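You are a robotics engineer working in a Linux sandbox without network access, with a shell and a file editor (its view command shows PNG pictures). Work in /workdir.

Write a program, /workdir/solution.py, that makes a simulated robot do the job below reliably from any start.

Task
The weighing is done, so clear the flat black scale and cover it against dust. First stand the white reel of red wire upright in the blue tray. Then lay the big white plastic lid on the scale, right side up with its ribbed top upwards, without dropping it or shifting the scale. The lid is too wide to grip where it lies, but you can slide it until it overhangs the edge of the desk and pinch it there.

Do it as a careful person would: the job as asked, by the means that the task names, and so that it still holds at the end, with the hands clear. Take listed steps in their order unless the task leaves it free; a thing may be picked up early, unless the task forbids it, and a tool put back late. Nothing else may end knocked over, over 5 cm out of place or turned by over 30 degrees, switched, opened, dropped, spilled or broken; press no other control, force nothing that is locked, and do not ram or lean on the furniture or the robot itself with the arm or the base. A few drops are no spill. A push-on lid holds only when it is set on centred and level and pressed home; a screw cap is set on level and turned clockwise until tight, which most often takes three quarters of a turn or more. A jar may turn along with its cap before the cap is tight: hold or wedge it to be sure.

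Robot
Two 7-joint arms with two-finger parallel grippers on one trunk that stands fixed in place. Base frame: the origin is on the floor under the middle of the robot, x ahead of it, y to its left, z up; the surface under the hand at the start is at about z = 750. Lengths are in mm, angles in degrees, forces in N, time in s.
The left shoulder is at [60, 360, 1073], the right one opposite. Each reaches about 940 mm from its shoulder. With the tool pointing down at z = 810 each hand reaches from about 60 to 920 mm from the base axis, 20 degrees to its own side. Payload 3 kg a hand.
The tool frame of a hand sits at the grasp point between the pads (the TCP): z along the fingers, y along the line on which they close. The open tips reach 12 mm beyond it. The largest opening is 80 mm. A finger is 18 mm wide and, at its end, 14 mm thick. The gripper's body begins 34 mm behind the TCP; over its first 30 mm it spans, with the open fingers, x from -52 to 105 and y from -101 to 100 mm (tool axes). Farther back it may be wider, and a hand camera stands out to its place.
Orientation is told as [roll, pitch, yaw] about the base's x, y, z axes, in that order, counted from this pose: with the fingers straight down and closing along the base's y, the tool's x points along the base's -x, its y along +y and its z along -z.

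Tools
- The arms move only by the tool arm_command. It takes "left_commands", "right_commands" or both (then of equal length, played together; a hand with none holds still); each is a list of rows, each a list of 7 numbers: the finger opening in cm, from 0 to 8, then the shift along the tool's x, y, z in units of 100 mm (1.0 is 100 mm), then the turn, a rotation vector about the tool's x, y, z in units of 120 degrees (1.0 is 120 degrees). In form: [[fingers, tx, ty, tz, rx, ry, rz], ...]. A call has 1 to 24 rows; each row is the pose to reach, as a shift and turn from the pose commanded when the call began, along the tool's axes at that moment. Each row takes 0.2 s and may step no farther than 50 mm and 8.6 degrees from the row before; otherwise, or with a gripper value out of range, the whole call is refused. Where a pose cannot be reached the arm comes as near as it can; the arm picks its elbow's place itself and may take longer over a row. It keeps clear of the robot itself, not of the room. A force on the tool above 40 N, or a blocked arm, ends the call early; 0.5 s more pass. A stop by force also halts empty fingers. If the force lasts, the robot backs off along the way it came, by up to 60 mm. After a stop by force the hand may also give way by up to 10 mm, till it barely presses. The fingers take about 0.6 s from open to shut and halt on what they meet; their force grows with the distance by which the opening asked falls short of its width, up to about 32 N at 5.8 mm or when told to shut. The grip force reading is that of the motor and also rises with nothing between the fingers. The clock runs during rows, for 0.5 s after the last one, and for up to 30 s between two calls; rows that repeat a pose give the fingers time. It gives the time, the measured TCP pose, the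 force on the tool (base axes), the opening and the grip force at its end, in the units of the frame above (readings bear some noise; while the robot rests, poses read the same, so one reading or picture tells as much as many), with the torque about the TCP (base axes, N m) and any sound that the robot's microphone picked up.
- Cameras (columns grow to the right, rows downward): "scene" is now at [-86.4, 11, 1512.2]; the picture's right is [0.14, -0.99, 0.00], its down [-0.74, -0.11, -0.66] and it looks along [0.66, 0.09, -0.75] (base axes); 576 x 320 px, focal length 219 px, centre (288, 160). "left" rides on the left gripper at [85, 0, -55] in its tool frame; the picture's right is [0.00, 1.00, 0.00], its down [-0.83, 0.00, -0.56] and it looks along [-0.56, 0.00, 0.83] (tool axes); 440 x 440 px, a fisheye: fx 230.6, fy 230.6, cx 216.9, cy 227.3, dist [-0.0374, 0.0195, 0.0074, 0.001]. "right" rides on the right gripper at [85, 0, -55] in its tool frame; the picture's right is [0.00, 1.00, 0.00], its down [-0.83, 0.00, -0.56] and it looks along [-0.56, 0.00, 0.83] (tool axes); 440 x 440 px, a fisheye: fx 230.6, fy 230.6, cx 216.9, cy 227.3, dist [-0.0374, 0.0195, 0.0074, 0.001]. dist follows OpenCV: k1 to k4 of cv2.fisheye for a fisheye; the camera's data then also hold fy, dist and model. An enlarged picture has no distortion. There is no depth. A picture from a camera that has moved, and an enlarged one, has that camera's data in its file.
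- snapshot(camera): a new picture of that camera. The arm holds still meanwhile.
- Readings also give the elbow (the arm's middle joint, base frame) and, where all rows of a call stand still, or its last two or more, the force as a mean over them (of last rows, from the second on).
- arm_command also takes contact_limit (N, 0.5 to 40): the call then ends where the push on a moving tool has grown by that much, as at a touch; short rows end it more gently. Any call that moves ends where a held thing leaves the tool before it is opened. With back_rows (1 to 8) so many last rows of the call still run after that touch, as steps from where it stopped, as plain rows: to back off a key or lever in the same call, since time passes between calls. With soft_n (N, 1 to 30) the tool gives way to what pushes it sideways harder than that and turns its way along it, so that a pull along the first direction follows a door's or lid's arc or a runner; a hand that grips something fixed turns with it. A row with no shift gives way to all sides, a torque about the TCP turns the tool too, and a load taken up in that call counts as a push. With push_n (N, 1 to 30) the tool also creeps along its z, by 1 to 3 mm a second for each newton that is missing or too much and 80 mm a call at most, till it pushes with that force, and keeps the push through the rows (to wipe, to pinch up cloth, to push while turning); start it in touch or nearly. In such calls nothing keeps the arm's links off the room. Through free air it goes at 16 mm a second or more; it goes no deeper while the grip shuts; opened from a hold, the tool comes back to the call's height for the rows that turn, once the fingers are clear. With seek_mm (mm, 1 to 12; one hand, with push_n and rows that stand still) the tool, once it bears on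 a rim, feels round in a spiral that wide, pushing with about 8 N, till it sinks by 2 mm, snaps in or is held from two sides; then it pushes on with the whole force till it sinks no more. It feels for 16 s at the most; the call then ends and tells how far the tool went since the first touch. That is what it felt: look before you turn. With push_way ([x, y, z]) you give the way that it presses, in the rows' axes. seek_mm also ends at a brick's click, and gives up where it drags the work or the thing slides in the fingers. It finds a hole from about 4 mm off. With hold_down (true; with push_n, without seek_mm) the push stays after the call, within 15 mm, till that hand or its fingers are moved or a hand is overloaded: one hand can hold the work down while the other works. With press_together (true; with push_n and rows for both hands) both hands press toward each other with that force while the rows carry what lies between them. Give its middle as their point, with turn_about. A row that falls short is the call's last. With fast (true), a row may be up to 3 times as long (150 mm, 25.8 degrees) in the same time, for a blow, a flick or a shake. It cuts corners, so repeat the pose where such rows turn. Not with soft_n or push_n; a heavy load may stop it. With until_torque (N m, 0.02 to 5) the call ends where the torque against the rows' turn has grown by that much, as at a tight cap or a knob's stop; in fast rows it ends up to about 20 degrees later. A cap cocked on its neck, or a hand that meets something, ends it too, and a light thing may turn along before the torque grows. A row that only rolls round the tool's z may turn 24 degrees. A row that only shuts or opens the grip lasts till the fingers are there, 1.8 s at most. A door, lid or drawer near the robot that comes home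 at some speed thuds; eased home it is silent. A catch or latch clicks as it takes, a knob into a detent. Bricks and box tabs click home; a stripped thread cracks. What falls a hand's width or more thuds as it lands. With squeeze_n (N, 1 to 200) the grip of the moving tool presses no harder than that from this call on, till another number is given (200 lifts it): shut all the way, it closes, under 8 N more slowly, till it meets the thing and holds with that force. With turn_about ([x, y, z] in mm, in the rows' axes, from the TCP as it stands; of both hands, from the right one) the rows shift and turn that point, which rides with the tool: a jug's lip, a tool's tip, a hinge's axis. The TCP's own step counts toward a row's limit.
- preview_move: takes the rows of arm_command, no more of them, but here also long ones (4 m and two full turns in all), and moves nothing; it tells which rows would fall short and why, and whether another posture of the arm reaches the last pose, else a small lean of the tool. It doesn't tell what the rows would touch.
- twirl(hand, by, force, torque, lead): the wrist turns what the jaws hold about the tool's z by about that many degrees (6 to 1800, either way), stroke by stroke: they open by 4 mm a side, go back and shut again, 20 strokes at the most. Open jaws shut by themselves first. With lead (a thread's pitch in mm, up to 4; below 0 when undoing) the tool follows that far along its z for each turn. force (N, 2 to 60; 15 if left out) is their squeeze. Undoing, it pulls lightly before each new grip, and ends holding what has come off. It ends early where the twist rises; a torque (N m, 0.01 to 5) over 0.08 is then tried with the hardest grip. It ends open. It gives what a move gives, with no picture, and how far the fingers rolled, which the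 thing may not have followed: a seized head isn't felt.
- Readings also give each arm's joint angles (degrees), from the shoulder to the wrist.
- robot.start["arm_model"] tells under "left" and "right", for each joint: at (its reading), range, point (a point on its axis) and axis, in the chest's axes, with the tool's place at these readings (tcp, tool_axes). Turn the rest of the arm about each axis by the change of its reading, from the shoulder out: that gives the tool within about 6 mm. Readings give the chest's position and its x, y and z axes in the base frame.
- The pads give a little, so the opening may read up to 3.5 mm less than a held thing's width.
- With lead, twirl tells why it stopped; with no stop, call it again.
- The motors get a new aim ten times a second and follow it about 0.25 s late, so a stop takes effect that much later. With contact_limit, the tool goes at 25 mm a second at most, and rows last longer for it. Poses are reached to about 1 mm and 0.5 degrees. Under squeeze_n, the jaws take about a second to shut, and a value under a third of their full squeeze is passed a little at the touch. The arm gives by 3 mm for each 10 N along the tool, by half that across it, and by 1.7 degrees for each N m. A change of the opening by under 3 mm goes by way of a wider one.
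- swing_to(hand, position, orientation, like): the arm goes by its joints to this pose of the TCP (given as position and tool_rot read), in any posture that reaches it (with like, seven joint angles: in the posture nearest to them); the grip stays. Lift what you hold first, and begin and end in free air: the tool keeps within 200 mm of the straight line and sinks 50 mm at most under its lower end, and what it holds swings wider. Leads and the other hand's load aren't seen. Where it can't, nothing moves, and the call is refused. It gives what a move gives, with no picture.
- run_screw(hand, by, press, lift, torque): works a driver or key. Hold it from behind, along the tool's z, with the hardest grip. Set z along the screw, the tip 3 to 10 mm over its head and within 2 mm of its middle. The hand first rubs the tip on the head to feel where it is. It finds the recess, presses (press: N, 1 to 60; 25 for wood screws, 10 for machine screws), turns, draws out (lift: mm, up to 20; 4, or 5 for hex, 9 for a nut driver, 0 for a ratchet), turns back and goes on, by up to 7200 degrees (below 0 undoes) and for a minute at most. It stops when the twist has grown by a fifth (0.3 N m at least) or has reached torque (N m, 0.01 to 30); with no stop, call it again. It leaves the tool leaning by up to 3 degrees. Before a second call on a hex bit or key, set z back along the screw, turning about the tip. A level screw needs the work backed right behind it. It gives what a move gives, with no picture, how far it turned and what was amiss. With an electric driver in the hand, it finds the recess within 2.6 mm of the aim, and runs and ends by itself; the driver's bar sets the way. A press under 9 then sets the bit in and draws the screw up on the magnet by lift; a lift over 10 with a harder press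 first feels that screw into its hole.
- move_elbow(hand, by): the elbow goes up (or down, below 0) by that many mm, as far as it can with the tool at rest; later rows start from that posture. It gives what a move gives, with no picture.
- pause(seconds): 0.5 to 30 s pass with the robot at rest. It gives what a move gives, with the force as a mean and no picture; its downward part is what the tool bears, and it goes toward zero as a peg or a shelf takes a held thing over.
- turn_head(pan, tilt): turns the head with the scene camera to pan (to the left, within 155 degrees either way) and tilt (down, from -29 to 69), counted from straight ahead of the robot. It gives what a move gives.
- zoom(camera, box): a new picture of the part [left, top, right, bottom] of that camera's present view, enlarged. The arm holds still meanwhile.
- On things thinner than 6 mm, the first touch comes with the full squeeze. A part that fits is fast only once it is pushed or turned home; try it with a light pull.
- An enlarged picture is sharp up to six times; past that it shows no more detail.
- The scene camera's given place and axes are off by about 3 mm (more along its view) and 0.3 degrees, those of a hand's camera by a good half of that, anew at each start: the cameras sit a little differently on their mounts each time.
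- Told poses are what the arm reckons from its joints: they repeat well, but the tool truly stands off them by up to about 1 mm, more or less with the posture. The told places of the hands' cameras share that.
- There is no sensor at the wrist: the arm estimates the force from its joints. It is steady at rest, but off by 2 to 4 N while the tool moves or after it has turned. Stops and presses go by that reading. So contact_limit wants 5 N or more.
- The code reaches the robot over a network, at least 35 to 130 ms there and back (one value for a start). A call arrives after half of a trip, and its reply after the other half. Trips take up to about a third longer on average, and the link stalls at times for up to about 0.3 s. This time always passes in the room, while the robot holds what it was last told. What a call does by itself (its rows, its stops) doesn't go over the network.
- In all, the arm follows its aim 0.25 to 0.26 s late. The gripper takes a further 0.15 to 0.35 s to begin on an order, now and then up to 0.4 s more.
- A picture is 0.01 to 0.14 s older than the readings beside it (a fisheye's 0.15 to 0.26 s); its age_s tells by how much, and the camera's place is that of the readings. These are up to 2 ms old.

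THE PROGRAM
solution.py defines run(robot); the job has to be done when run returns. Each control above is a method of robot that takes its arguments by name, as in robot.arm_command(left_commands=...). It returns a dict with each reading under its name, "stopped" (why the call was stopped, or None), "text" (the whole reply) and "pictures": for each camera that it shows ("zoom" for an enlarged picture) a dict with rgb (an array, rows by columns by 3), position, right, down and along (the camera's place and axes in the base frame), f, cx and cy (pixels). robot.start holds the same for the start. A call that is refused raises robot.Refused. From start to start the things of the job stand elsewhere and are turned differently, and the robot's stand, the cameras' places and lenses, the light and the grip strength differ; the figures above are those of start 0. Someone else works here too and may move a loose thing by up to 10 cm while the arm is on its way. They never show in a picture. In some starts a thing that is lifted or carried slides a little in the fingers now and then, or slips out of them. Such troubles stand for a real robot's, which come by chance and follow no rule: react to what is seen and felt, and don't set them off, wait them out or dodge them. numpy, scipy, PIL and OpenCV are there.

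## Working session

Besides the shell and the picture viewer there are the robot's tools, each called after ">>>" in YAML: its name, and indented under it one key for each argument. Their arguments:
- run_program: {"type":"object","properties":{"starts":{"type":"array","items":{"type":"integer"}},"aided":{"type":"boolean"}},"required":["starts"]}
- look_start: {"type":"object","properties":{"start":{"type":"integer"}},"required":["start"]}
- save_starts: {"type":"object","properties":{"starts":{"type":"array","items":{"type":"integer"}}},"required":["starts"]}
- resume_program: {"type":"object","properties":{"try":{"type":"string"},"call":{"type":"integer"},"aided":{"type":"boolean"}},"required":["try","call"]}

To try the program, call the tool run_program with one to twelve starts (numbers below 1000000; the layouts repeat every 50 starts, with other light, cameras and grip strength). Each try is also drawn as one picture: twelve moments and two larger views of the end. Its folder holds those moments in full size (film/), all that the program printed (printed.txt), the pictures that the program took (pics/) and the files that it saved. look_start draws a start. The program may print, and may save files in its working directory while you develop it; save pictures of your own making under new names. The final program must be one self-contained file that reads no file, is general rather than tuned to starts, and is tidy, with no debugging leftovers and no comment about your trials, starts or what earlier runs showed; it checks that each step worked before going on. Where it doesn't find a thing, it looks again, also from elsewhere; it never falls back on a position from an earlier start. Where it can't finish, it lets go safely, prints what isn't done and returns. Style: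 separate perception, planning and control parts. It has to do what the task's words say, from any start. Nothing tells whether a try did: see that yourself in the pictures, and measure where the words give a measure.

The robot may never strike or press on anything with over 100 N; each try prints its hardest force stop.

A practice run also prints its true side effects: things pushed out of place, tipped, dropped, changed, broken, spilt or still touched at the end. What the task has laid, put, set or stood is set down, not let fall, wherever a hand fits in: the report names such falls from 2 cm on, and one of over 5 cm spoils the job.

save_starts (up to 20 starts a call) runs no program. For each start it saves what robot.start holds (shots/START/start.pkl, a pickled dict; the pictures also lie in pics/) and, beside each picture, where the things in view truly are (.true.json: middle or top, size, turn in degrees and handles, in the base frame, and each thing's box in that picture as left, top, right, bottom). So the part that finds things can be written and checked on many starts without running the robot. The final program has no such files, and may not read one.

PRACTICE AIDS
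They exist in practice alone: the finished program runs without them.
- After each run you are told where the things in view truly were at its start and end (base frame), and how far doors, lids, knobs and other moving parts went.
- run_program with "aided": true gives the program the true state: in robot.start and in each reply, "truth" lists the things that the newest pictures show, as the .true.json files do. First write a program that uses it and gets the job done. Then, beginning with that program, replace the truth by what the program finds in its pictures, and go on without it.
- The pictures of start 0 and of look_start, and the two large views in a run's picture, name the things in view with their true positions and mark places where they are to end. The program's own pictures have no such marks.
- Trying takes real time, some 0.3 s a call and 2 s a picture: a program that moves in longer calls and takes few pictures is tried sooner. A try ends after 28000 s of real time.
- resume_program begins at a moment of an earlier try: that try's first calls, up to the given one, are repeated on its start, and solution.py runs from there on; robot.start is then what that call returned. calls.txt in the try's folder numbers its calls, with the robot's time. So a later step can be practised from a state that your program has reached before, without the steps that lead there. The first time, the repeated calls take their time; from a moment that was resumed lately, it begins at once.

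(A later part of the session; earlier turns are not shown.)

```bash
cd /workdir && sed -n 1,520p solution.py
```

```text
"""Stand the wire reel in the blue tray, then cover the scale with the big lid.

Lengths are in mm and angles in degrees, in the robot's base frame.
"""
from dataclasses import dataclass
from functools import cache
from itertools import product, takewhile
from typing import Callable

import cv2
import numpy as np
from scipy.spatial.transform import Rotation

DESK_Z = 750.0
UP = np.array([0.0, 0.0, 1.0])


# =============================================================================
# Geometry
# =============================================================================

def about_z(degrees):
    return Rotation.from_euler("z", degrees, degrees=True).as_matrix()


def heading(degrees):
    """The level unit vector at this angle from the base's x."""
    return about_z(degrees)[:, 0]


def bearing(vector):
    return float(np.degrees(np.arctan2(vector[1], vector[0])))


def wrap(angle, period):
    return (angle + period / 2) % period - period / 2


def level_distance(a, b):
    return float(np.linalg.norm(np.subtract(a[:2], b[:2])))


@dataclass(frozen=True)
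class Pose:
    """A hand's TCP, or the middle of a thing's foot with x along its length."""
    position: np.ndarray
    rotation: np.ndarray

    @staticmethod
    def level(x, y, z, yaw=0.0):
        return Pose(np.array([x, y, z], float), about_z(yaw))

    @property
    def yaw(self):
        return bearing(self.rotation[:, 0])

    @property
    def tilt(self):
        return float(np.degrees(np.arccos(np.clip(self.rotation[2, 2], -1, 1))))

    def flat(self):
        """The same place and yaw, lying level on the desk."""
        return Pose.level(*self.position[:2], DESK_Z, self.yaw)

    def to_base(self, points):
        return np.asarray(points, float) @ self.rotation.T + self.position

    def to_local(self, points):
        return (np.asarray(points, float) - self.position) @ self.rotation

    def shifted(self, by):
        return Pose(self.position + by, self.rotation)

    def at_height(self, z):
        return self.shifted(UP * (z - self.position[2]))

    def turned(self, rotation, pivot):
        return Pose(pivot + rotation @ (self.position - pivot), rotation @ self.rotation)

    def carried(self, start, end):
        """Where this pose goes when it rides on a frame that moves from start to end."""
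        return Pose(end.to_base(start.to_local(self.position)),
                    end.rotation @ start.rotation.T @ self.rotation)

    def turn_to(self, other):
        """The rotation vector from this pose to the other, in this pose's axes."""
        return Rotation.from_matrix(self.rotation.T @ other.rotation).as_rotvec(degrees=True)

    def towards(self, other, share):
        turn = Rotation.from_rotvec(self.turn_to(other) * share, degrees=True).as_matrix()
        return Pose(self.position + (other.position - self.position) * share,
                    self.rotation @ turn)


# =============================================================================
# Perception
# =============================================================================

WOOD_COLOUR = np.array([0.62, 0.43, 0.30], np.float32)  # where the lid's white is 1
HAND_CAMERA_PLACE = np.array([85.0, 0.0, -55.0])        # in the tool frame
HAND_CAMERA_AXES = np.array([[0.0, 1.0, 0.0], [-0.83, 0.0, -0.56], [-0.56, 0.0, 0.83]])


def whiteness(rgb):
    return 2 * rgb.min(axis=-1) - rgb.max(axis=-1)


def blueness(rgb):
    return np.minimum(rgb[..., 2] - rgb[..., 0], 0.25)


def greyness(rgb):
    """High on the glossy black scale, in its highlight too; low on wood, in shadow too."""
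    return 3 * (rgb[..., 2] - rgb[..., 0]) / (rgb[..., 2] + rgb[..., 0] + 0.2)


def greenness(rgb):
    return 2 * rgb[..., 1] - rgb[..., 0] - rgb[..., 2]


def brownness(rgb):
    return (rgb[..., 0] - rgb[..., 1]) / (rgb[..., 0] + 0.1) * 2


# How readily a fit shifts a thing along x, y and z, and turns it about them.
SLIDING = (30, 30, 0, 0, 0, 30)
LEVEL = (30, 30, 1, 0, 0, 30)
UPRIGHT = (30, 30, 10, 0, 0, 0)
LOOSE = (30, 30, 10, 10, 10, 30)
CORNER_SIGNS = np.array([[1, 1, 0], [-1, 1, 0], [-1, -1, 0], [1, -1, 0]])
LEAST_FALL = 0.06  # the least step of a picture measure that counts as an edge


@dataclass(frozen=True)
class Shape:
    """A thing whose plan is a rectangle with round corners."""
    name: str
    length: float
    width: float
    corner: float
    wall: tuple           # (inset, height) of the lower and the upper edge, as they show
    feature: Callable     # a picture measure that is higher on the thing than around it
    slack: tuple
    least_support: float  # the share of its outline that must show as an edge
    fuzz: float = 2.0     # how far off the outline that edge may lie

    @property
    def height(self):
        return self.wall[-1][1]

    @property
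    def core(self):
        """From the plan's middle to the centre of its first corner's arc."""
        return np.array([self.length / 2 - self.corner, self.width / 2 - self.corner, 0.0])

    def rim(self, pose, height=0.0):
        """Points round the thing at this height above its foot."""
        return pose.to_base(self.outline()[0] + height * UP)

    @cache
    def outline(self, spacing=4.0):
        """Points round the plan and their outward normals, in the thing's own frame."""
        corners = self.core * CORNER_SIGNS
        arc_count = max(2, int(np.pi / 2 * self.corner / spacing))
        points, normals = [], []
        for i, centre in enumerate(corners):
            for k in range(arc_count):
                normals.append(heading(90 * (i + (k + 0.5) / arc_count)))
                points.append(centre + self.corner * normals[-1])
            side = corners[(i + 1) % 4] - centre
            count = int(np.linalg.norm(side) / spacing)
            for k in range(count):
                normals.append(heading(90 * (i + 1)))
                points.append(centre + side * (k + 0.5) / count + self.corner * normals[-1])
        return np.array(points), np.array(normals)

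    def silhouette(self, pose, eye):
        """The points of the wall that bound the thing as seen from eye, and their normals."""
        points, normals = self.outline(min(4.0, self.width / 30))
        rings = np.array([points - inset * normals + z * UP for inset, z in self.wall])
        sight = rings - pose.to_local(eye)
        outward = (sight * normals).sum(axis=-1) / np.maximum(-sight[..., 2], 1.0)
        chosen = rings[outward.argmax(axis=0), np.arange(len(points))]
        return pose.to_base(chosen), normals @ pose.rotation.T

    def distance(self, pose, points):
        """How far points lie outside the plan; below 0 inside it."""
        over = (np.abs(pose.to_local(points)) - self.core)[..., :2]
        outside = np.linalg.norm(np.maximum(over, 0), axis=-1)
        return outside + np.minimum(over.max(axis=-1), 0) - self.corner

    def extent(self, pose, direction):
        """How far the plan reaches from its middle along a level direction."""
        return float(np.abs(direction @ pose.rotation) @ self.core + self.corner)


LID = Shape("lid", 360, 300, 50, ((0, 2), (0, 22)), whiteness, LOOSE, 0.8)
SCALE = Shape("scale", 220, 170, 20, ((2.4, 4), (2.4, 18)), greyness, LEVEL, 0.7, fuzz=4.5)
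TRAY = Shape("tray", 150, 110, 2, ((0, 0), (0, 22)), blueness, LEVEL, 0.8)
REEL = Shape("reel", 66, 66, 33, ((-0.3, 46),), whiteness, UPRIGHT, 0.7)


class View:
    """One picture, with its colours referred to the desk's wood."""

    def __init__(self, picture, opening=None):
        self.picture = picture
        self.opening = opening  # of the fingers in front of a hand camera
        self.eye = np.array(picture["position"], float)
        self.axes = np.array([picture[name] for name in ("right", "down", "along")], float)
        self.rgb = self._balanced(np.asarray(picture["rgb"], np.float32))
        self._hidden = np.zeros(self.rgb.shape[:2], np.uint8)
        self._features = {}

    @staticmethod
    def _balanced(rgb):
        rgb = cv2.GaussianBlur(rgb, (0, 0), 0.7)
        red, green, blue = np.moveaxis(rgb, -1, 0)
        wood = (red > 1.2 * green) & (red < 2.2 * green) & (green > 1.1 * blue) & (red > 40)
        if wood.mean() < 0.02:
            return rgb / np.percentile(rgb, 95)
        return rgb * (WOOD_COLOUR / np.median(rgb[wood], axis=0))

    def _rays(self, points):
        return (points - self.eye) @ self.axes.T

    def pixels(self, points):
        picture = self.picture
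        x, y, z = np.moveaxis(self._rays(points), -1, 0)
        if picture.get("model") == "fisheye":
            radius = np.hypot(x, y) + 1e-9
            angle = np.arctan2(radius, z)
            bend = sum(k * angle ** (2 * i + 2) for i, k in enumerate(picture["dist"]))
            scale = angle * (1 + bend) / radius
        else:
            scale = 1 / np.maximum(z, 1e-3)
        return np.stack([picture["f"] * x * scale + picture["cx"],
                         picture.get("fy", picture["f"]) * y * scale + picture["cy"]], axis=-1)

    def without(self, shape, pose):
        """Leaves out the part of the picture that a known thing takes up."""
        rims = np.vstack([shape.rim(pose), shape.rim(pose, shape.height)])
        hull = cv2.convexHull(self.pixels(rims).astype(np.int32))
        cv2.fillConvexPoly(self._hidden, hull, 1)
        cv2.polylines(self._hidden, [hull], True, 1, thickness=8)
        return self

    def sees(self, points):
        """Which points fall in the picture and are not behind the camera's own hand."""
        u, v = np.moveaxis(self.pixels(points).astype(int), -1, 0)
        rows, columns = self.rgb.shape[:2]
        seen = (u > 2) & (u < columns - 2) & (v > 2) & (v < rows - 2)
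        seen &= self._hidden[v * seen, u * seen] == 0
        if self.opening is None:
            return seen
        rays = self._rays(points)
        seen &= rays[..., 2] > np.cos(np.radians(61)) * np.linalg.norm(rays, axis=-1)
        in_tool = rays @ HAND_CAMERA_AXES
        to_fingers = (10 - HAND_CAMERA_PLACE[0]) / np.minimum(in_tool[..., 0], -1e-6)
        across = np.abs(in_tool[..., 1] * to_fingers)
        ahead = HAND_CAMERA_PLACE[2] + in_tool[..., 2] * to_fingers
        gap = self.opening / 2
        finger = (ahead < 18) & (across > gap - 8) & (across < gap + 45) & (to_fingers < 1)
        return seen & ~finger & (ahead > -22)

    def sample(self, feature, points):
        """A picture measure at a two-dimensional array of points."""
        if feature not in self._features:
            self._features[feature] = feature(self.rgb).astype(np.float32)
        uv = (self.pixels(points) - 0.5).astype(np.float32)
        return cv2.remap(self._features[feature], uv[..., 0], uv[..., 1], cv2.INTER_LINEAR,
                         borderMode=cv2.BORDER_REPLICATE)

    def edges(self, feature, points, normals, reach):
        """Where the measure falls most steeply along each normal, within reach of its point.

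        Gives the offsets, the falls, a pixel's size there and which points are in sight.
        """
        tangents = np.cross(UP, normals)
        here = self.pixels(points)
        out, along = self.pixels(points + normals) - here, self.pixels(points + tangents) - here
        area = np.abs(out[:, 0] * along[:, 1] - out[:, 1] * along[:, 0])
        pixel = np.linalg.norm(along, axis=1) / np.maximum(area, 1e-3)
        span = np.maximum(reach, 2.5 * pixel)
        offsets = np.linspace(-1, 1, 41) * span[:, None]

        def line(shift):
            return points[:, None] + (offsets + shift[:, None])[..., None] * normals[:, None]

        inner, outer = line(-1.2 * pixel), line(1.2 * pixel)
        fall = self.sample(feature, inner) - self.sample(feature, outer)
        peak = offsets[np.arange(len(points)), fall.argmax(axis=1)]
        strongest = fall.max(axis=1)
        near = np.abs(offsets - peak[:, None]) <= np.maximum(2 * pixel, span / 15)[:, None]
        weights = np.maximum(fall - 0.6 * strongest[:, None], 0) * near + 1e-9
        seen = self.sees(inner[:, 0]) & self.sees(points) & self.sees(outer[:, -1])
        return (offsets * weights).sum(axis=1) / weights.sum(axis=1), strongest, pixel, seen


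@dataclass(frozen=True)
class Sighting:
    pose: Pose
    seen: float     # the share of the outline that is in sight
    support: float  # the share of that which lies on an edge of the picture
    spread: float   # how far, for each pixel of error, the pose could be off


def robust_solve(rows, targets, weights, scale):
    """Damped least squares that gives up on rows which miss by much more than scale."""
    solution = np.zeros(rows.shape[1])
    for loosening in (4, 2, 1, 1, 1):
        kept = weights / (1 + ((targets - rows @ solution) / (scale * loosening)) ** 2) ** 2
        normal = rows.T @ (rows * kept[:, None]) + np.eye(rows.shape[1])
        solution = np.linalg.solve(normal, rows.T @ (kept * targets))
    return solution, np.linalg.inv(normal)


def fit_outline(views, shape, pose, slack=None):
    """Moves a guessed pose until the shape's silhouette lies on the pictures' edges."""
    lever, slack = shape.length / 2, np.array(slack or shape.slack, float)
    for reach in np.maximum((14, 14, 10, 7, 5, 3, 3), 1.5 * shape.fuzz):
        parts = []
        for view in views:
            points, normals = shape.silhouette(pose, view.eye)
            across = np.cross(points - view.eye, np.cross(pose.rotation[:, 2], normals))
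            across /= (across * normals).sum(axis=1, keepdims=True)
            rows = np.hstack([across, np.cross(points - pose.position, across) / lever]) * slack
            parts.append((rows, *view.edges(shape.feature, points, normals, reach)))
        rows, offset, fall, pixel, seen = (np.concatenate(part) for part in zip(*parts))
        usable = seen & (fall > LEAST_FALL)
        noise = np.maximum(pixel, 0.8)
        weights = usable * np.clip(fall / (3 * LEAST_FALL), 0, 1) / noise ** 2
        scatter = np.maximum(noise, max(reach / 4, shape.fuzz - 1.5))
        solution, variance = robust_solve(rows, offset, weights, scatter)
        step = np.clip(solution * slack, -2 * reach, 2 * reach)
        turn = Rotation.from_rotvec(step[3:] / lever).as_matrix()
        pose = pose.turned(turn, pose.position).shifted(step[:3])
    on_edge = usable & (np.abs(offset - rows @ solution) < np.maximum(1.2 * pixel, shape.fuzz))
    return Sighting(pose, float(seen.reshape(len(views), -1).any(axis=0).mean()),
                    float(on_edge.sum() / max(seen.sum(), 1)),
                    float((np.sqrt(np.diag(variance)) * slack)[[0, 1, 5]].max()))


def candidates(view, shape, foot_z, middle, radius, count=4):
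    """Level poses near middle at which the shape's outline matches the picture best."""
    cell = 2.0 if shape.length < 100 else 4.0
    half = int((shape.length + shape.width) / 2.6 / cell) + 2
    steps = np.arange(-half - int(radius / cell), half + int(radius / cell) + 1) * cell
    x, y = np.meshgrid(middle[0] + steps, middle[1] + steps, indexing="ij")
    plane = np.stack([x, y, np.full_like(x, foot_z + np.mean([z for _, z in shape.wall]))], -1)
    seen = cv2.erode(view.sees(plane).astype(np.float32), np.ones((5, 5)))
    slopes = np.array(np.gradient(cv2.GaussianBlur(view.sample(shape.feature, plane), (0, 0), 1.3)))
    slopes *= seen / (np.linalg.norm(slopes, axis=0) + 0.03)

    points, normals = shape.outline(cell)
    yaws = [0.0] if shape.length == 2 * shape.corner else np.arange(0, 180, 600 / shape.length)
    best, best_yaw = np.full(x.shape, -1.0), np.zeros(x.shape)
    for yaw in yaws:
        turn = about_z(yaw)
        i, j = (np.rint(points @ turn.T / cell).astype(int)[:, :2] + half).T
        score = np.zeros(x.shape, np.float32)
        for axis in (0, 1):
            template = np.zeros((2 * half + 1, 2 * half + 1), np.float32)
            np.add.at(template, (i, j), -(normals @ turn.T)[:, axis] / len(points))
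            score += cv2.filter2D(slopes[axis], -1, template, borderType=cv2.BORDER_CONSTANT)
        best_yaw[score > best] = yaw
        best = np.maximum(best, score)

    best[np.hypot(x - middle[0], y - middle[1]) > radius] = -1
    found = []
    for _ in range(count):
        at = np.unravel_index(best.argmax(), best.shape)
        found.append(Pose.level(x[at], y[at], foot_z, best_yaw[at]))
        best[np.hypot(x - x[at], y - y[at]) < shape.width / 8] = -1
    return found


def has_hub(view, reel):
    """Whether a white disc has the reel's dark hole in its middle."""
    circle = np.array([heading(angle) for angle in range(0, 360, 30)])
    rings = reel.to_base(np.array([2.5 * circle, 12 * circle]) + REEL.height * UP)
    hole, flange = np.median(view.sample(whiteness, rings), axis=1)
    return flange - hole > 0.12


def convincing(view, shape, sighting, least_seen):
    return (sighting.support >= shape.least_support and sighting.seen >= least_seen
            and sighting.spread < 3 and sighting.pose.tilt < 20
            and (shape is not REEL or has_hub(view, sighting.pose)))


def locate(view, shape, guess, radius, least_seen=0.6):
    """The pose of a thing within radius of a guessed pose, or None."""
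    fit = fit_outline([view], shape, guess)
    if convincing(view, shape, fit, least_seen) and fit.support > 0.9:
        return fit.pose
    poses = candidates(view, shape, guess.position[2], guess.position, radius)
    fits = [fit] + [fit_outline([view], shape, pose) for pose in poses]
    fits = [fit for fit in fits if convincing(view, shape, fit, least_seen)
            and abs(fit.pose.position[2] - guess.position[2]) < 30]
    return max(fits, key=lambda fit: fit.support ** 2 * fit.seen).pose if fits else None


def facing_display(view, scale):
    """The scale's pose with x towards the end that has the display and the tare button."""
    patch = np.array([[[x, y, SCALE.height] for y in range(-26, 27, 4)] for x in range(77, 97, 3)])
    other = scale.turned(about_z(180), scale.position)
    return max(scale, other, key=lambda pose: view.sample(greenness, pose.to_base(patch)).mean())


def locate_desk_edge(view, scale):
    """A pose on the desk's front edge before the scale, x pointing into the desk, or None."""
    ahead = np.arange(-420.0, -SCALE.extent(scale, heading(0)) - 10, 3.0)
    aside = np.arange(-380.0, 260.0, 4.0)
    x, y = np.meshgrid(scale.position[0] + ahead, scale.position[1] + aside, indexing="ij")
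    plane = np.stack([x, y, np.full_like(x, DESK_Z)], axis=-1)
    brown, seen = view.sample(brownness, plane), view.sees(plane)
    rise = np.clip(brown[4:] - brown[:-4], -0.25, 0.25) * (seen[4:] & seen[:-4])
    edge = Pose.level(x[rise.sum(axis=1).argmax() + 2, 0], scale.position[1], DESK_Z)
    for reach in (25, 14, 7, 4):
        points = edge.to_base(aside[:, None] * heading(90))
        normals = np.tile(-edge.rotation[:, 0], (len(points), 1))
        offset, fall, pixel, seen = view.edges(brownness, points, normals, reach)
        rows = np.stack([-np.ones_like(aside), np.radians(aside)], axis=1)
        usable = seen & (fall > LEAST_FALL)
        (shift, turn), _ = robust_solve(rows, offset, 10.0 * usable, max(reach / 4, 1.5))
        edge = Pose.level(*edge.to_base([shift, 0, 0]), edge.yaw + turn)
    on_edge = usable & (np.abs(offset - rows @ [shift, turn]) < np.maximum(pixel, 2.0))
    return edge if on_edge.sum() > max(40, 0.6 * seen.sum()) else None


# =============================================================================
# Planning
# =============================================================================

SHOULDERS = {"left": np.array([60.0, 360.0, 1073.0]), "right": np.array([60.0, -360.0, 1073.0])}
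FINGERS_DOWN = np.diag([-1.0, 1.0, -1.0])
DOWNWARD_REACH = 765.0  # from a shoulder, level, with the fingers down at the desk
NEAREST_REACH = 330.0
VANTAGE_REACH = 730.0
LEANING_REACH = 895.0
OPEN, SHUT = 80.0, 0.0
TIP = 12.0              # from the TCP to the finger tips
FINGER_HALF_WIDTH = 9.0

TRAY_FLOOR = 2.0
REEL_GRIP_HEIGHT = 29.0     # of the TCP: the pads are on the wire, under the upper flange
REEL_GRIP_SETBACK = 6.0     # of the TCP from the reel's axis, so that the palm clears it
REEL_CARRY_Z = DESK_Z + 42  # of the reel's foot
REEL_LEAN = 35.0            # puts the hand camera straight above the reel

HOLD_HEIGHT = 20.0    # of the TCP above the desk, with the fingers beside the lid
LANDING_PLAY = 11.0   # between the fingers and the lid while they come down beside it
ELBOW_ROOM = np.array([30.0, -45.0, 0.0])  # from the pinch's spot to where the lid can turn

OVERHANG = 46.0        # of the lid beyond the desk's edge, for the pinch
PINCH_LEAST_X = 327.0  # of the TCP: any nearer, and the wrist meets the robot's body
PINCH_DEPTH = 21.0     # of the TCP behind the lid's edge: the skirt hooks behind the pad
PINCH_HEIGHT = 20.0    # of the TCP above the lid's foot
PINCH_PITCH = 11.0     # the flattest that the hand can lie at the height of the desk
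HOOK_PITCH = 35.0      # steep enough for the lower finger to pass the lid's edge

LID_CARRY_Z = DESK_Z + 32  # of the lid's lowest point, well above the tare button
RELEASE_SETBACK = 15.0     # of the TCP from the desk's edge, so that the lower finger can sink
TARE_RELIEF = 26.0         # of the lid's middle from the scale's, so as not to weigh on the button
SLIDING_RELIEF = 42.0      # the same, while the lid is laid and pushed in over the button


def down_hand(point, yaw=0.0):
    return Pose(np.array(point, float), about_z(yaw) @ FINGERS_DOWN)


def within(reach, hand, point):
    """The point, drawn in level towards the hand's shoulder until it is within reach of it."""
    excess = max(level_distance(point, SHOULDERS[hand]) - reach, 0)
    return point - excess * heading(bearing(point - SHOULDERS[hand]))


def vantage(hand, point):
    """A pose from which the hand's camera looks down on point and all round it."""
    above = np.array([max(point[0] + 20, 430), point[1], DESK_Z + 330])
    return down_hand(within(VANTAGE_REACH, hand, above))


def parked(hand):
    return down_hand([450, 1.5 * SHOULDERS[hand][1], DESK_Z + 350])


def leaning_hand(point, standoff=0.0):
    """The right hand, leaning away from its shoulder, standoff short of point."""
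    out, lean = heading(bearing(point - SHOULDERS["right"])), np.radians(REEL_LEAN)
    z = np.sin(lean) * out - np.cos(lean) * UP
    x = np.cos(lean) * out + np.sin(lean) * UP
    return Pose(point - standoff * z, np.column_stack([x, np.cross(z, x), z]))


def reel_grip(foot):
    """Where the TCP is to be to grip a reel that stands at foot."""
    out = heading(bearing(foot - SHOULDERS["right"]))
    return foot + REEL_GRIP_HEIGHT * UP - REEL_GRIP_SETBACK * out


def pinching_hand(point, yaw, pitch):
    """The right hand pointing along yaw and pitch below level, one finger above the other."""
    z = np.cos(np.radians(pitch)) * heading(yaw) - np.sin(np.radians(pitch)) * UP
    x = heading(yaw + 90)
    return Pose(np.array(point, float), np.column_stack([x, np.cross(z, x), z]))


def joints_like(posture, point):
    """Rough joint angles of the right arm that tell its three postures apart."""
    out = bearing(point - SHOULDERS["right"])
    return {"down": [out, 10, 0, 120, 0, 50, out],
            "leaning": [out, 30, 0, 110, 0, 70, -180],
            "pinching": [76, 15, 0, 143, -100, 70, -112]}[posture]


def stands_in(reel, tray):
    inside = TRAY.distance(tray, reel.position) < -(REEL.corner - 4)
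    return inside and reel.position[2] < DESK_Z + TRAY_FLOOR + 10
```

```bash
cd /workdir && sed -n 520,940p solution.py
```

```text
    return inside and reel.position[2] < DESK_Z + TRAY_FLOOR + 10


def reel_spot(tray):
    """Where the reel is to hang before it is set down: over the tray's middle, or as near."""
    middle = tray.at_height(REEL_CARRY_Z).position
    return middle + np.clip(within(LEANING_REACH, "right", middle) - middle, -14, 14)


def reel_route(start, end, lid):
    """The corner of a way from start to end that keeps the reel from passing over the lid."""
    aside = heading(bearing(end - start) + 90)
    aside *= np.sign(aside @ (start - lid.position))
    for bulge in (0, 30, 60, 90):
        corner = (start + end) / 2 + bulge * aside
        way = np.vstack([np.linspace(start, corner, 10), np.linspace(corner, end, 10)])
        if LID.distance(lid, way).min() > REEL.corner + 10:
            break
    return corner


def squared(lid, edge):
    """The same lid, with its own x along the side that is to face the robot."""
    turn = edge.yaw + 90 - lid.yaw
    return Pose(lid.position, lid.rotation @ about_z(turn - wrap(turn, 180)))


def skew(lid, other):
    return wrap(other.yaw - lid.yaw, 180)


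def gap(lid, shape, pose):
    """The level distance between the lid and another thing; below 0 where they overlap."""
    return float(LID.distance(lid, shape.rim(pose)).min())


def in_line(lid, spot, margin):
    """Whether the lid overhangs the desk's edge as far and as squarely as it would at spot."""
    return abs(spot.to_local(lid.position)[1]) < margin and abs(skew(lid, spot)) < margin / 2


def pinch_spot(scale, edge):
    """Where the lid is slid to: beside the scale, with a long side beyond the desk's edge."""
    aside = SCALE.extent(scale, edge.rotation[:, 1]) + 25 + LID.length / 2
    middle = edge.to_base([LID.width / 2 - OVERHANG, edge.to_local(scale.position)[1] - aside, 0])
    middle[0] = max(middle[0], PINCH_LEAST_X + 2 - PINCH_DEPTH + LID.width / 2)
    return Pose.level(*middle, edge.yaw + 90)


def cover_spot(scale, relief=SLIDING_RELIEF):
    """Where the lid lies over the scale, shifted by relief away from the tare button's end."""
    return Pose.level(*scale.to_base([-relief, 0, 0])[:2], DESK_Z, scale.yaw)


def covers(lid, scale):
    return LID.distance(lid, SCALE.rim(scale)).max() < -4 and lid.tilt < 2.5


def lid_track(lid, end, scale, tray):
    """Small steps of the lid from where it lies to end, bent away from the scale and the tray."""
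    turn = np.linalg.norm(lid.turn_to(end))
    count = int(max(level_distance(lid.position, end.position) / 7, turn / 2)) + 1
    track = [lid]
    for share in np.arange(1, count + 1) / count:
        pose = lid.towards(end, share)
        for shape, place, away in ((SCALE, scale, heading(-90)), (TRAY, tray, heading(180))):
            room = min(15, gap(lid, shape, place), gap(end, shape, place)) - 1
            while gap(pose, shape, place) < room:
                pose = pose.shifted(away)
        track.append(pose)
    return track


@dataclass(frozen=True)
class Hold:
    """Hands that point down beside the lid: open ones astride corners, or a shut one anywhere."""
    seats: dict  # for each hand, a point of the lid's outline and its normal, in the lid's frame
    opening: float

    def poses(self, lid, play=0.0):
        """The hands' poses, play short of touching the lid."""
        radius = np.sqrt((LID.corner + play) ** 2 - (self.opening / 2) ** 2) + FINGER_HALF_WIDTH
        poses = {}
        for hand, (point, out) in self.seats.items():
            place = lid.to_base(point + (radius - LID.corner) * out + HOLD_HEIGHT * UP)
            poses[hand] = down_hand(place, lid.yaw + bearing(out))
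        return poses

    def fits(self, lid, scale, tray, play=0.0):
        """Whether the hands reach the lid, with their fingers clear of the scale and the tray."""
        hands = self.poses(lid, play)
        fingers = np.vstack([pose.to_base(np.outer((-1, 1), [0, self.opening / 2 + 7, 0]))
                             for pose in hands.values()])
        reaches = [level_distance(hands[hand].position, SHOULDERS[hand]) for hand in hands]
        crossed = len(hands) == 2 and hands["left"].position[1] < hands["right"].position[1] + 130
        return (NEAREST_REACH < min(reaches) and max(reaches) < DOWNWARD_REACH and not crossed
                and SCALE.distance(scale, fingers).min() > 16
                and TRAY.distance(tray, fingers).min() > 16)

    def workable(self, track, scale, tray):
        """As much of the track as the hands can land on, follow and leave."""
        if not self.fits(track[0], scale, tray, LANDING_PLAY):
            return []
        track = list(takewhile(lambda pose: self.fits(pose, scale, tray), track))
        while track and not self.fits(track[-1], scale, tray, LANDING_PLAY):
            track.pop()
        return track

    def paths(self, track):
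        """For each hand: where it lands, how it takes the lid along the track, where it leaves."""
        stages = [self.poses(track[0], LANDING_PLAY), *map(self.poses, track),
                  self.poses(track[-1], LANDING_PLAY)]
        paths = {}
        for hand in self.seats:
            path = [stage[hand] for stage in stages]
            middle = path[len(path) // 2]
            if middle.rotation[:, 0] @ (middle.position - SHOULDERS[hand]) > 0:
                path = [pose.turned(about_z(180), pose.position) for pose in path]
            paths[hand] = path
        return paths


def way_left(lid, spot):
    """How far the lid still has to be slid and turned."""
    return level_distance(lid.position, spot.position) + 3.5 * abs(skew(lid, spot))


def plan_shove(lid, spot, scale, tray):
    """A hold and a track by which two hands bring the lid much nearer to spot, or None."""
    turn = skew(lid, spot)
    turns = (turn, turn - 180 * np.sign(turn)) if abs(turn) > 60 else (turn,)
    tracks = [lid_track(lid, Pose.level(*end, lid.yaw + turn), scale, tray)
              for turn, end in product(turns, (spot.position, spot.position + ELBOW_ROOM))]
    best, least = None, max(way_left(lid, spot) - 40, way_left(lid, spot) / 2)
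    for signs, whole in product(CORNER_SIGNS, tracks):
        out = signs / np.sqrt(2)
        corner = signs * LID.core + LID.corner * out
        hold = Hold({"left": (corner, out), "right": (-corner, -out)}, OPEN)
        track = hold.workable(whole, scale, tray)
        if track and way_left(track[-1], spot) < least:
            best, least = (hold, track), way_left(track[-1], spot)
    return best


def plan_push(lid, spot, scale, tray):
    """A hold and a track by which one hand pushes the lid to where two can take it, or None."""
    def safe(pose):
        """Whether the lid is no nearer to the things round it, or to falling, than it may be."""
        return (all(gap(pose, shape, place) > min(15, gap(lid, shape, place)) - 1
                    for shape, place in ((SCALE, scale), (TRAY, tray)))
                and all(pose.position[:2] > np.minimum(lid.position[:2] - 1,
                                                       spot.position[:2] - (20, 120))))

    def inward(seat):
        return -heading(lid.yaw + bearing(seat[0]))

    seats = [(point, out) for point, out in zip(*LID.outline(25.0))
             if heading(bearing(point)) @ out > np.cos(np.radians(25))]
    seats.sort(key=lambda seat: inward(seat) @ (lid.position - spot.position - 2 * ELBOW_ROOM))
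    for length, seat, hand in product((28, 49, 77), seats, SHOULDERS):
        hold = Hold({hand: seat}, SHUT)
        track = [lid.shifted(way * inward(seat)) for way in range(0, length + 1, 7)]
        if (len(hold.workable(track, scale, tray)) == len(track) and all(map(safe, track))
                and all(plan_shove(pose, spot, scale, tray) for pose in track[-2:])):
            return hold, track
    return None


def plan_drag(lid, spot, scale, tray):
    """From where to where the right hand draws the lid a little towards room.

    It presses on the part that lies farthest from the desk's corner, which holds the lid level.
    """
    hand = down_hand(lid.position + [75, 70, 0])
    track = lid_track(lid, Pose(spot.position + ELBOW_ROOM, lid.rotation), scale, tray)
    return hand, hand.carried(lid, track[:8][-1])


def resting(lid):
    """The lid at the height at which its lowest point is on the desk."""
    return lid.shifted(UP * (DESK_Z - LID.rim(lid)[:, 2].min()))


def plan_pinch(lid, edge, goal):
    """The point and the yaw of the pinch.

    The fingers point at the lid's middle, from far enough to the right that the wrist
    will clear the left arm's foot at the goal.
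    """
    lid = squared(resting(lid), edge)
    slant = np.arcsin(np.clip((goal.position[1] - 185) / 350, 0, 0.3))
    inward = LID.width / 2 - PINCH_DEPTH
    point = lid.to_base([-inward * np.tan(slant), inward, PINCH_HEIGHT])
    point[0] = max(point[0], PINCH_LEAST_X)
    return point, lid.yaw - 90 + np.degrees(slant)


def hook_pose(point, yaw, lid, edge):
    """The open hand, steep, with its lower finger just outside the lid's edge near point."""
    lid = squared(lid, edge)
    along = lid.to_local(point)[0]
    outside = lid.to_base([along, LID.width / 2 - 2, 0])
    return pinching_hand([*outside[:2], point[2]], yaw, HOOK_PITCH)


def plan_release(hand, lid, goal, edge):
    """The point and the yaw at which the hand lets the held lid down.

    That is as near the goal as the hand gets with its lower finger clear of the desk.
    """
    yaw = bearing(hand.rotation[:, 2]) + skew(lid, goal)
    point = hand.carried(squared(lid, edge), squared(goal, edge)).position
    too_far = max(edge.to_local(point)[0] + RELEASE_SETBACK, 0)
    return point - too_far * edge.rotation[:, 0], yaw


def carrying_hand(point, yaw):
    """The hand that holds the lid at point, as flat as the arm can lay it at that height."""
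    pitch = np.interp(point[2] - DESK_Z, (30, 37, 50, 65, 81), (PINCH_PITCH, 9, 7, 4, 1))
    return pinching_hand(point, yaw, pitch)


def plan_lowering(point, yaw, lead):
    """Hand poses that set the lid's far side down, lead beyond its place, then its near side."""
    return [carrying_hand([point[0] + share * lead, point[1], DESK_Z + height], yaw)
            for share, height in ((1.0, 65), (0.7, 50), (0.3, 37), (0.0, 30))
            if DESK_Z + height < point[2]]


def plan_nudge(lid, goal, yaw):
    """From where to where the open fingers push the lid along yaw, so that it ends at goal."""
    frame = Pose.level(*goal.position, yaw)
    behind, aside, _ = frame.to_local(lid.position)
    correction = np.clip(aside, 0.25 * behind, -0.25 * behind)
    touching = LID.extent(goal, heading(yaw)) + FINGER_HALF_WIDTH + 1
    start = frame.to_base([behind - touching - 15, aside, TIP + 6])
    end = frame.to_base([-touching, aside - correction, TIP + 6])
    return down_hand(start, yaw), down_hand(end, yaw)


# =============================================================================
# Control
# =============================================================================

ROWS_PER_CALL = 24


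class Setback(Exception):
    """A step did not work out; it may on another attempt."""


class Arms:
    """Moves both hands by poses in the base frame, and takes pictures."""

    def __init__(self, robot):
        self.robot = robot
        self.reading = robot.start
        self.aim = {hand: self.pose(hand) for hand in SHOULDERS}
        self.opening = {hand: OPEN for hand in SHOULDERS}
        self.posture = "down"  # of the right arm

    def pose(self, hand):
        turn = Rotation.from_euler("xyz", self.reading[hand + "_tool_rot"], degrees=True)
        return Pose(np.array(self.reading[hand + "_position"], float),
                    turn.as_matrix() @ FINGERS_DOWN)

    def width(self, hand):
        return self.reading[hand + "_width"]

    def look(self, camera):
        picture = self.robot.snapshot(camera=camera)["pictures"][camera]
        return View(picture, self.width(camera) if camera in SHOULDERS else None)

    def _take_in(self, reading):
        """Keeps a move's readings and reports any sound, since nothing here should make one."""
        self.reading = reading
        for line in reading["text"].splitlines():
            if "heard" in line:
                print(f"Warning, at {reading['time']:.0f} s the robot {line.strip()}.")

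    def _row(self, hand, pose):
        aim = self.aim[hand]
        shift, turn = aim.to_local(pose.position) / 100, aim.turn_to(pose) / 120
        return [float(value) for value in (self.opening[hand] / 10, *shift, *turn)]

    def _send(self, rows, ends, **options):
        """Runs one call. Gives why it stopped early, or None."""
        try:
            self._take_in(self.robot.arm_command(
                **{hand + "_commands": rows[hand] for hand in rows}, **options))
        except self.robot.Refused as refusal:
            raise Setback(f"a move was refused: {refusal}") from refusal
        short = "out of reach" in self.reading["text"]
        stopped = self.reading["stopped"]
        self.aim.update({hand: self.pose(hand) for hand in ends} if short or stopped else ends)
        miss = max(np.linalg.norm(self.aim[hand].position - ends[hand].position) for hand in ends)
        if short and not stopped and miss > 4:
            raise Setback("a hand fell short of its pose")
        return stopped

    def _run(self, paths, **options):
        for first in range(0, len(next(iter(paths.values()))), ROWS_PER_CALL):
            part = {hand: path[first:first + ROWS_PER_CALL] for hand, path in paths.items()}
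            rows = {hand: [self._row(hand, pose) for pose in path] for hand, path in part.items()}
            stopped = self._send(rows, {hand: path[-1] for hand, path in part.items()}, **options)
            if stopped:
                return stopped
        return None

    def _straight(self, goals, step, turn):
        count = max(max(np.linalg.norm(goal.position - self.aim[hand].position) / step,
                        np.linalg.norm(self.aim[hand].turn_to(goal)) / turn, 1)
                    for hand, goal in goals.items())
        shares = np.arange(1, np.ceil(count) + 1) / np.ceil(count)
        return {hand: [self.aim[hand].towards(goal, share) for share in shares]
                for hand, goal in goals.items()}

    def follow(self, paths, settle=0, **options):
        """Takes the hands through their poses together, a row for each."""
        stopped = self._run({hand: path + path[-1:] * settle for hand, path in paths.items()},
                            **options)
        if stopped:
            raise Setback(stopped)

    def move(self, step=35, turn=6, settle=1, **goals):
        """Takes the named hands straight to their poses."""
        self.follow(self._straight(goals, step, turn), settle)

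    def trace(self, paths, force):
        """Takes the hands slowly through their poses. Tells whether one met that much force."""
        return bool(self._run(paths, contact_limit=force))

    def feel(self, force, step=2, **goals):
        """Moves the named hands slowly. Tells whether one met something on the way."""
        return self.trace(self._straight(goals, step, 2), force)

    def grip(self, hand, opening, settle=2, **options):
        self.opening[hand] = opening
        self.follow({hand: [self.aim[hand]]}, settle, **options)

    def ease_open(self, hand, opening):
        """Opens slowly, so that what rests on a finger sinks with it."""
        for width in np.arange(self.width(hand) + 4, opening, 4):
            self.grip(hand, width, settle=0)

    def reach(self, posture, pose):
        """Takes the right hand to a pose in free air, in the named posture of its arm."""
        if posture == self.posture:
            self.move(right=pose)
            return
        angles = Rotation.from_matrix(pose.rotation @ FINGERS_DOWN).as_euler("xyz", degrees=True)
        try:
            self._take_in(self.robot.swing_to(
                hand="right", position=pose.position.tolist(), orientation=angles.tolist(),
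                like=joints_like(posture, pose.position)))
        except self.robot.Refused as refusal:
            raise Setback(f"a swing was refused: {refusal}") from refusal
        self.aim["right"] = self.pose("right")
        if self.reading["stopped"]:
            raise Setback(self.reading["stopped"])
        self.posture = posture

    def rise(self, z):
        """Takes each hand that is lower than z straight up to it."""
        goals = {hand: aim.at_height(z) for hand, aim in self.aim.items()
                 if aim.position[2] < z - 1}
        if goals:
            self.move(step=25, settle=0, **goals)


# =============================================================================
# The job
# =============================================================================

CLEAR_Z = DESK_Z + 150  # a TCP at this height passes over everything that is handled
REEL_WIDTHS = (40, 70)  # what the fingers read with the reel between them
LID_WIDTHS = (3, 28)
ATTEMPTS = 5


class Job:
    def __init__(self, robot):
        self.robot = robot
        self.arms = Arms(robot)
        self.scale = self.tray = self.lid = self.reel = self.edge = None
        self.held = None   # the shape that the right hand's fingers are round
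        self.alarm = None  # where the lid was to be when it last seemed to have been moved

    def clear_hands(self):
        """Takes the empty hands up, to open wide as they next move."""
        self.arms.rise(CLEAR_Z)
        self.arms.opening.update(left=OPEN, right=OPEN)

    # ----- Looking -----------------------------------------------------------

    def survey(self):
        """Finds the scale, the tray and the lid anywhere on the desk."""
        found = {}
        middle = Pose.level(650, 0, DESK_Z)

        def search(view):
            for shape in (SCALE, LID, TRAY):
                pose = found.get(shape) or locate(view, shape, middle, 480)
                if pose:
                    found[shape] = pose

        self.clear_hands()
        for x, left, right in ((500, 220, -200), (660, 300, -80), (560, 60, -340)):
            self.arms.move(left=vantage("left", [x, left]), right=vantage("right", [x, right]))
            search(self.arms.look("right"))
            search(self.arms.look("left"))
            if len(found) == 3:
                break
        else:
            self.arms.move(left=parked("left"), right=parked("right"))
            self.robot.turn_head(pan=0, tilt=50)
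            search(self.arms.look("scene"))
        for shape in (SCALE, LID, TRAY):
            if shape not in found:
                raise Setback(f"the {shape.name} was not found")
        self.scale, self.lid, self.tray = (found[shape].at_height(DESK_Z)
```

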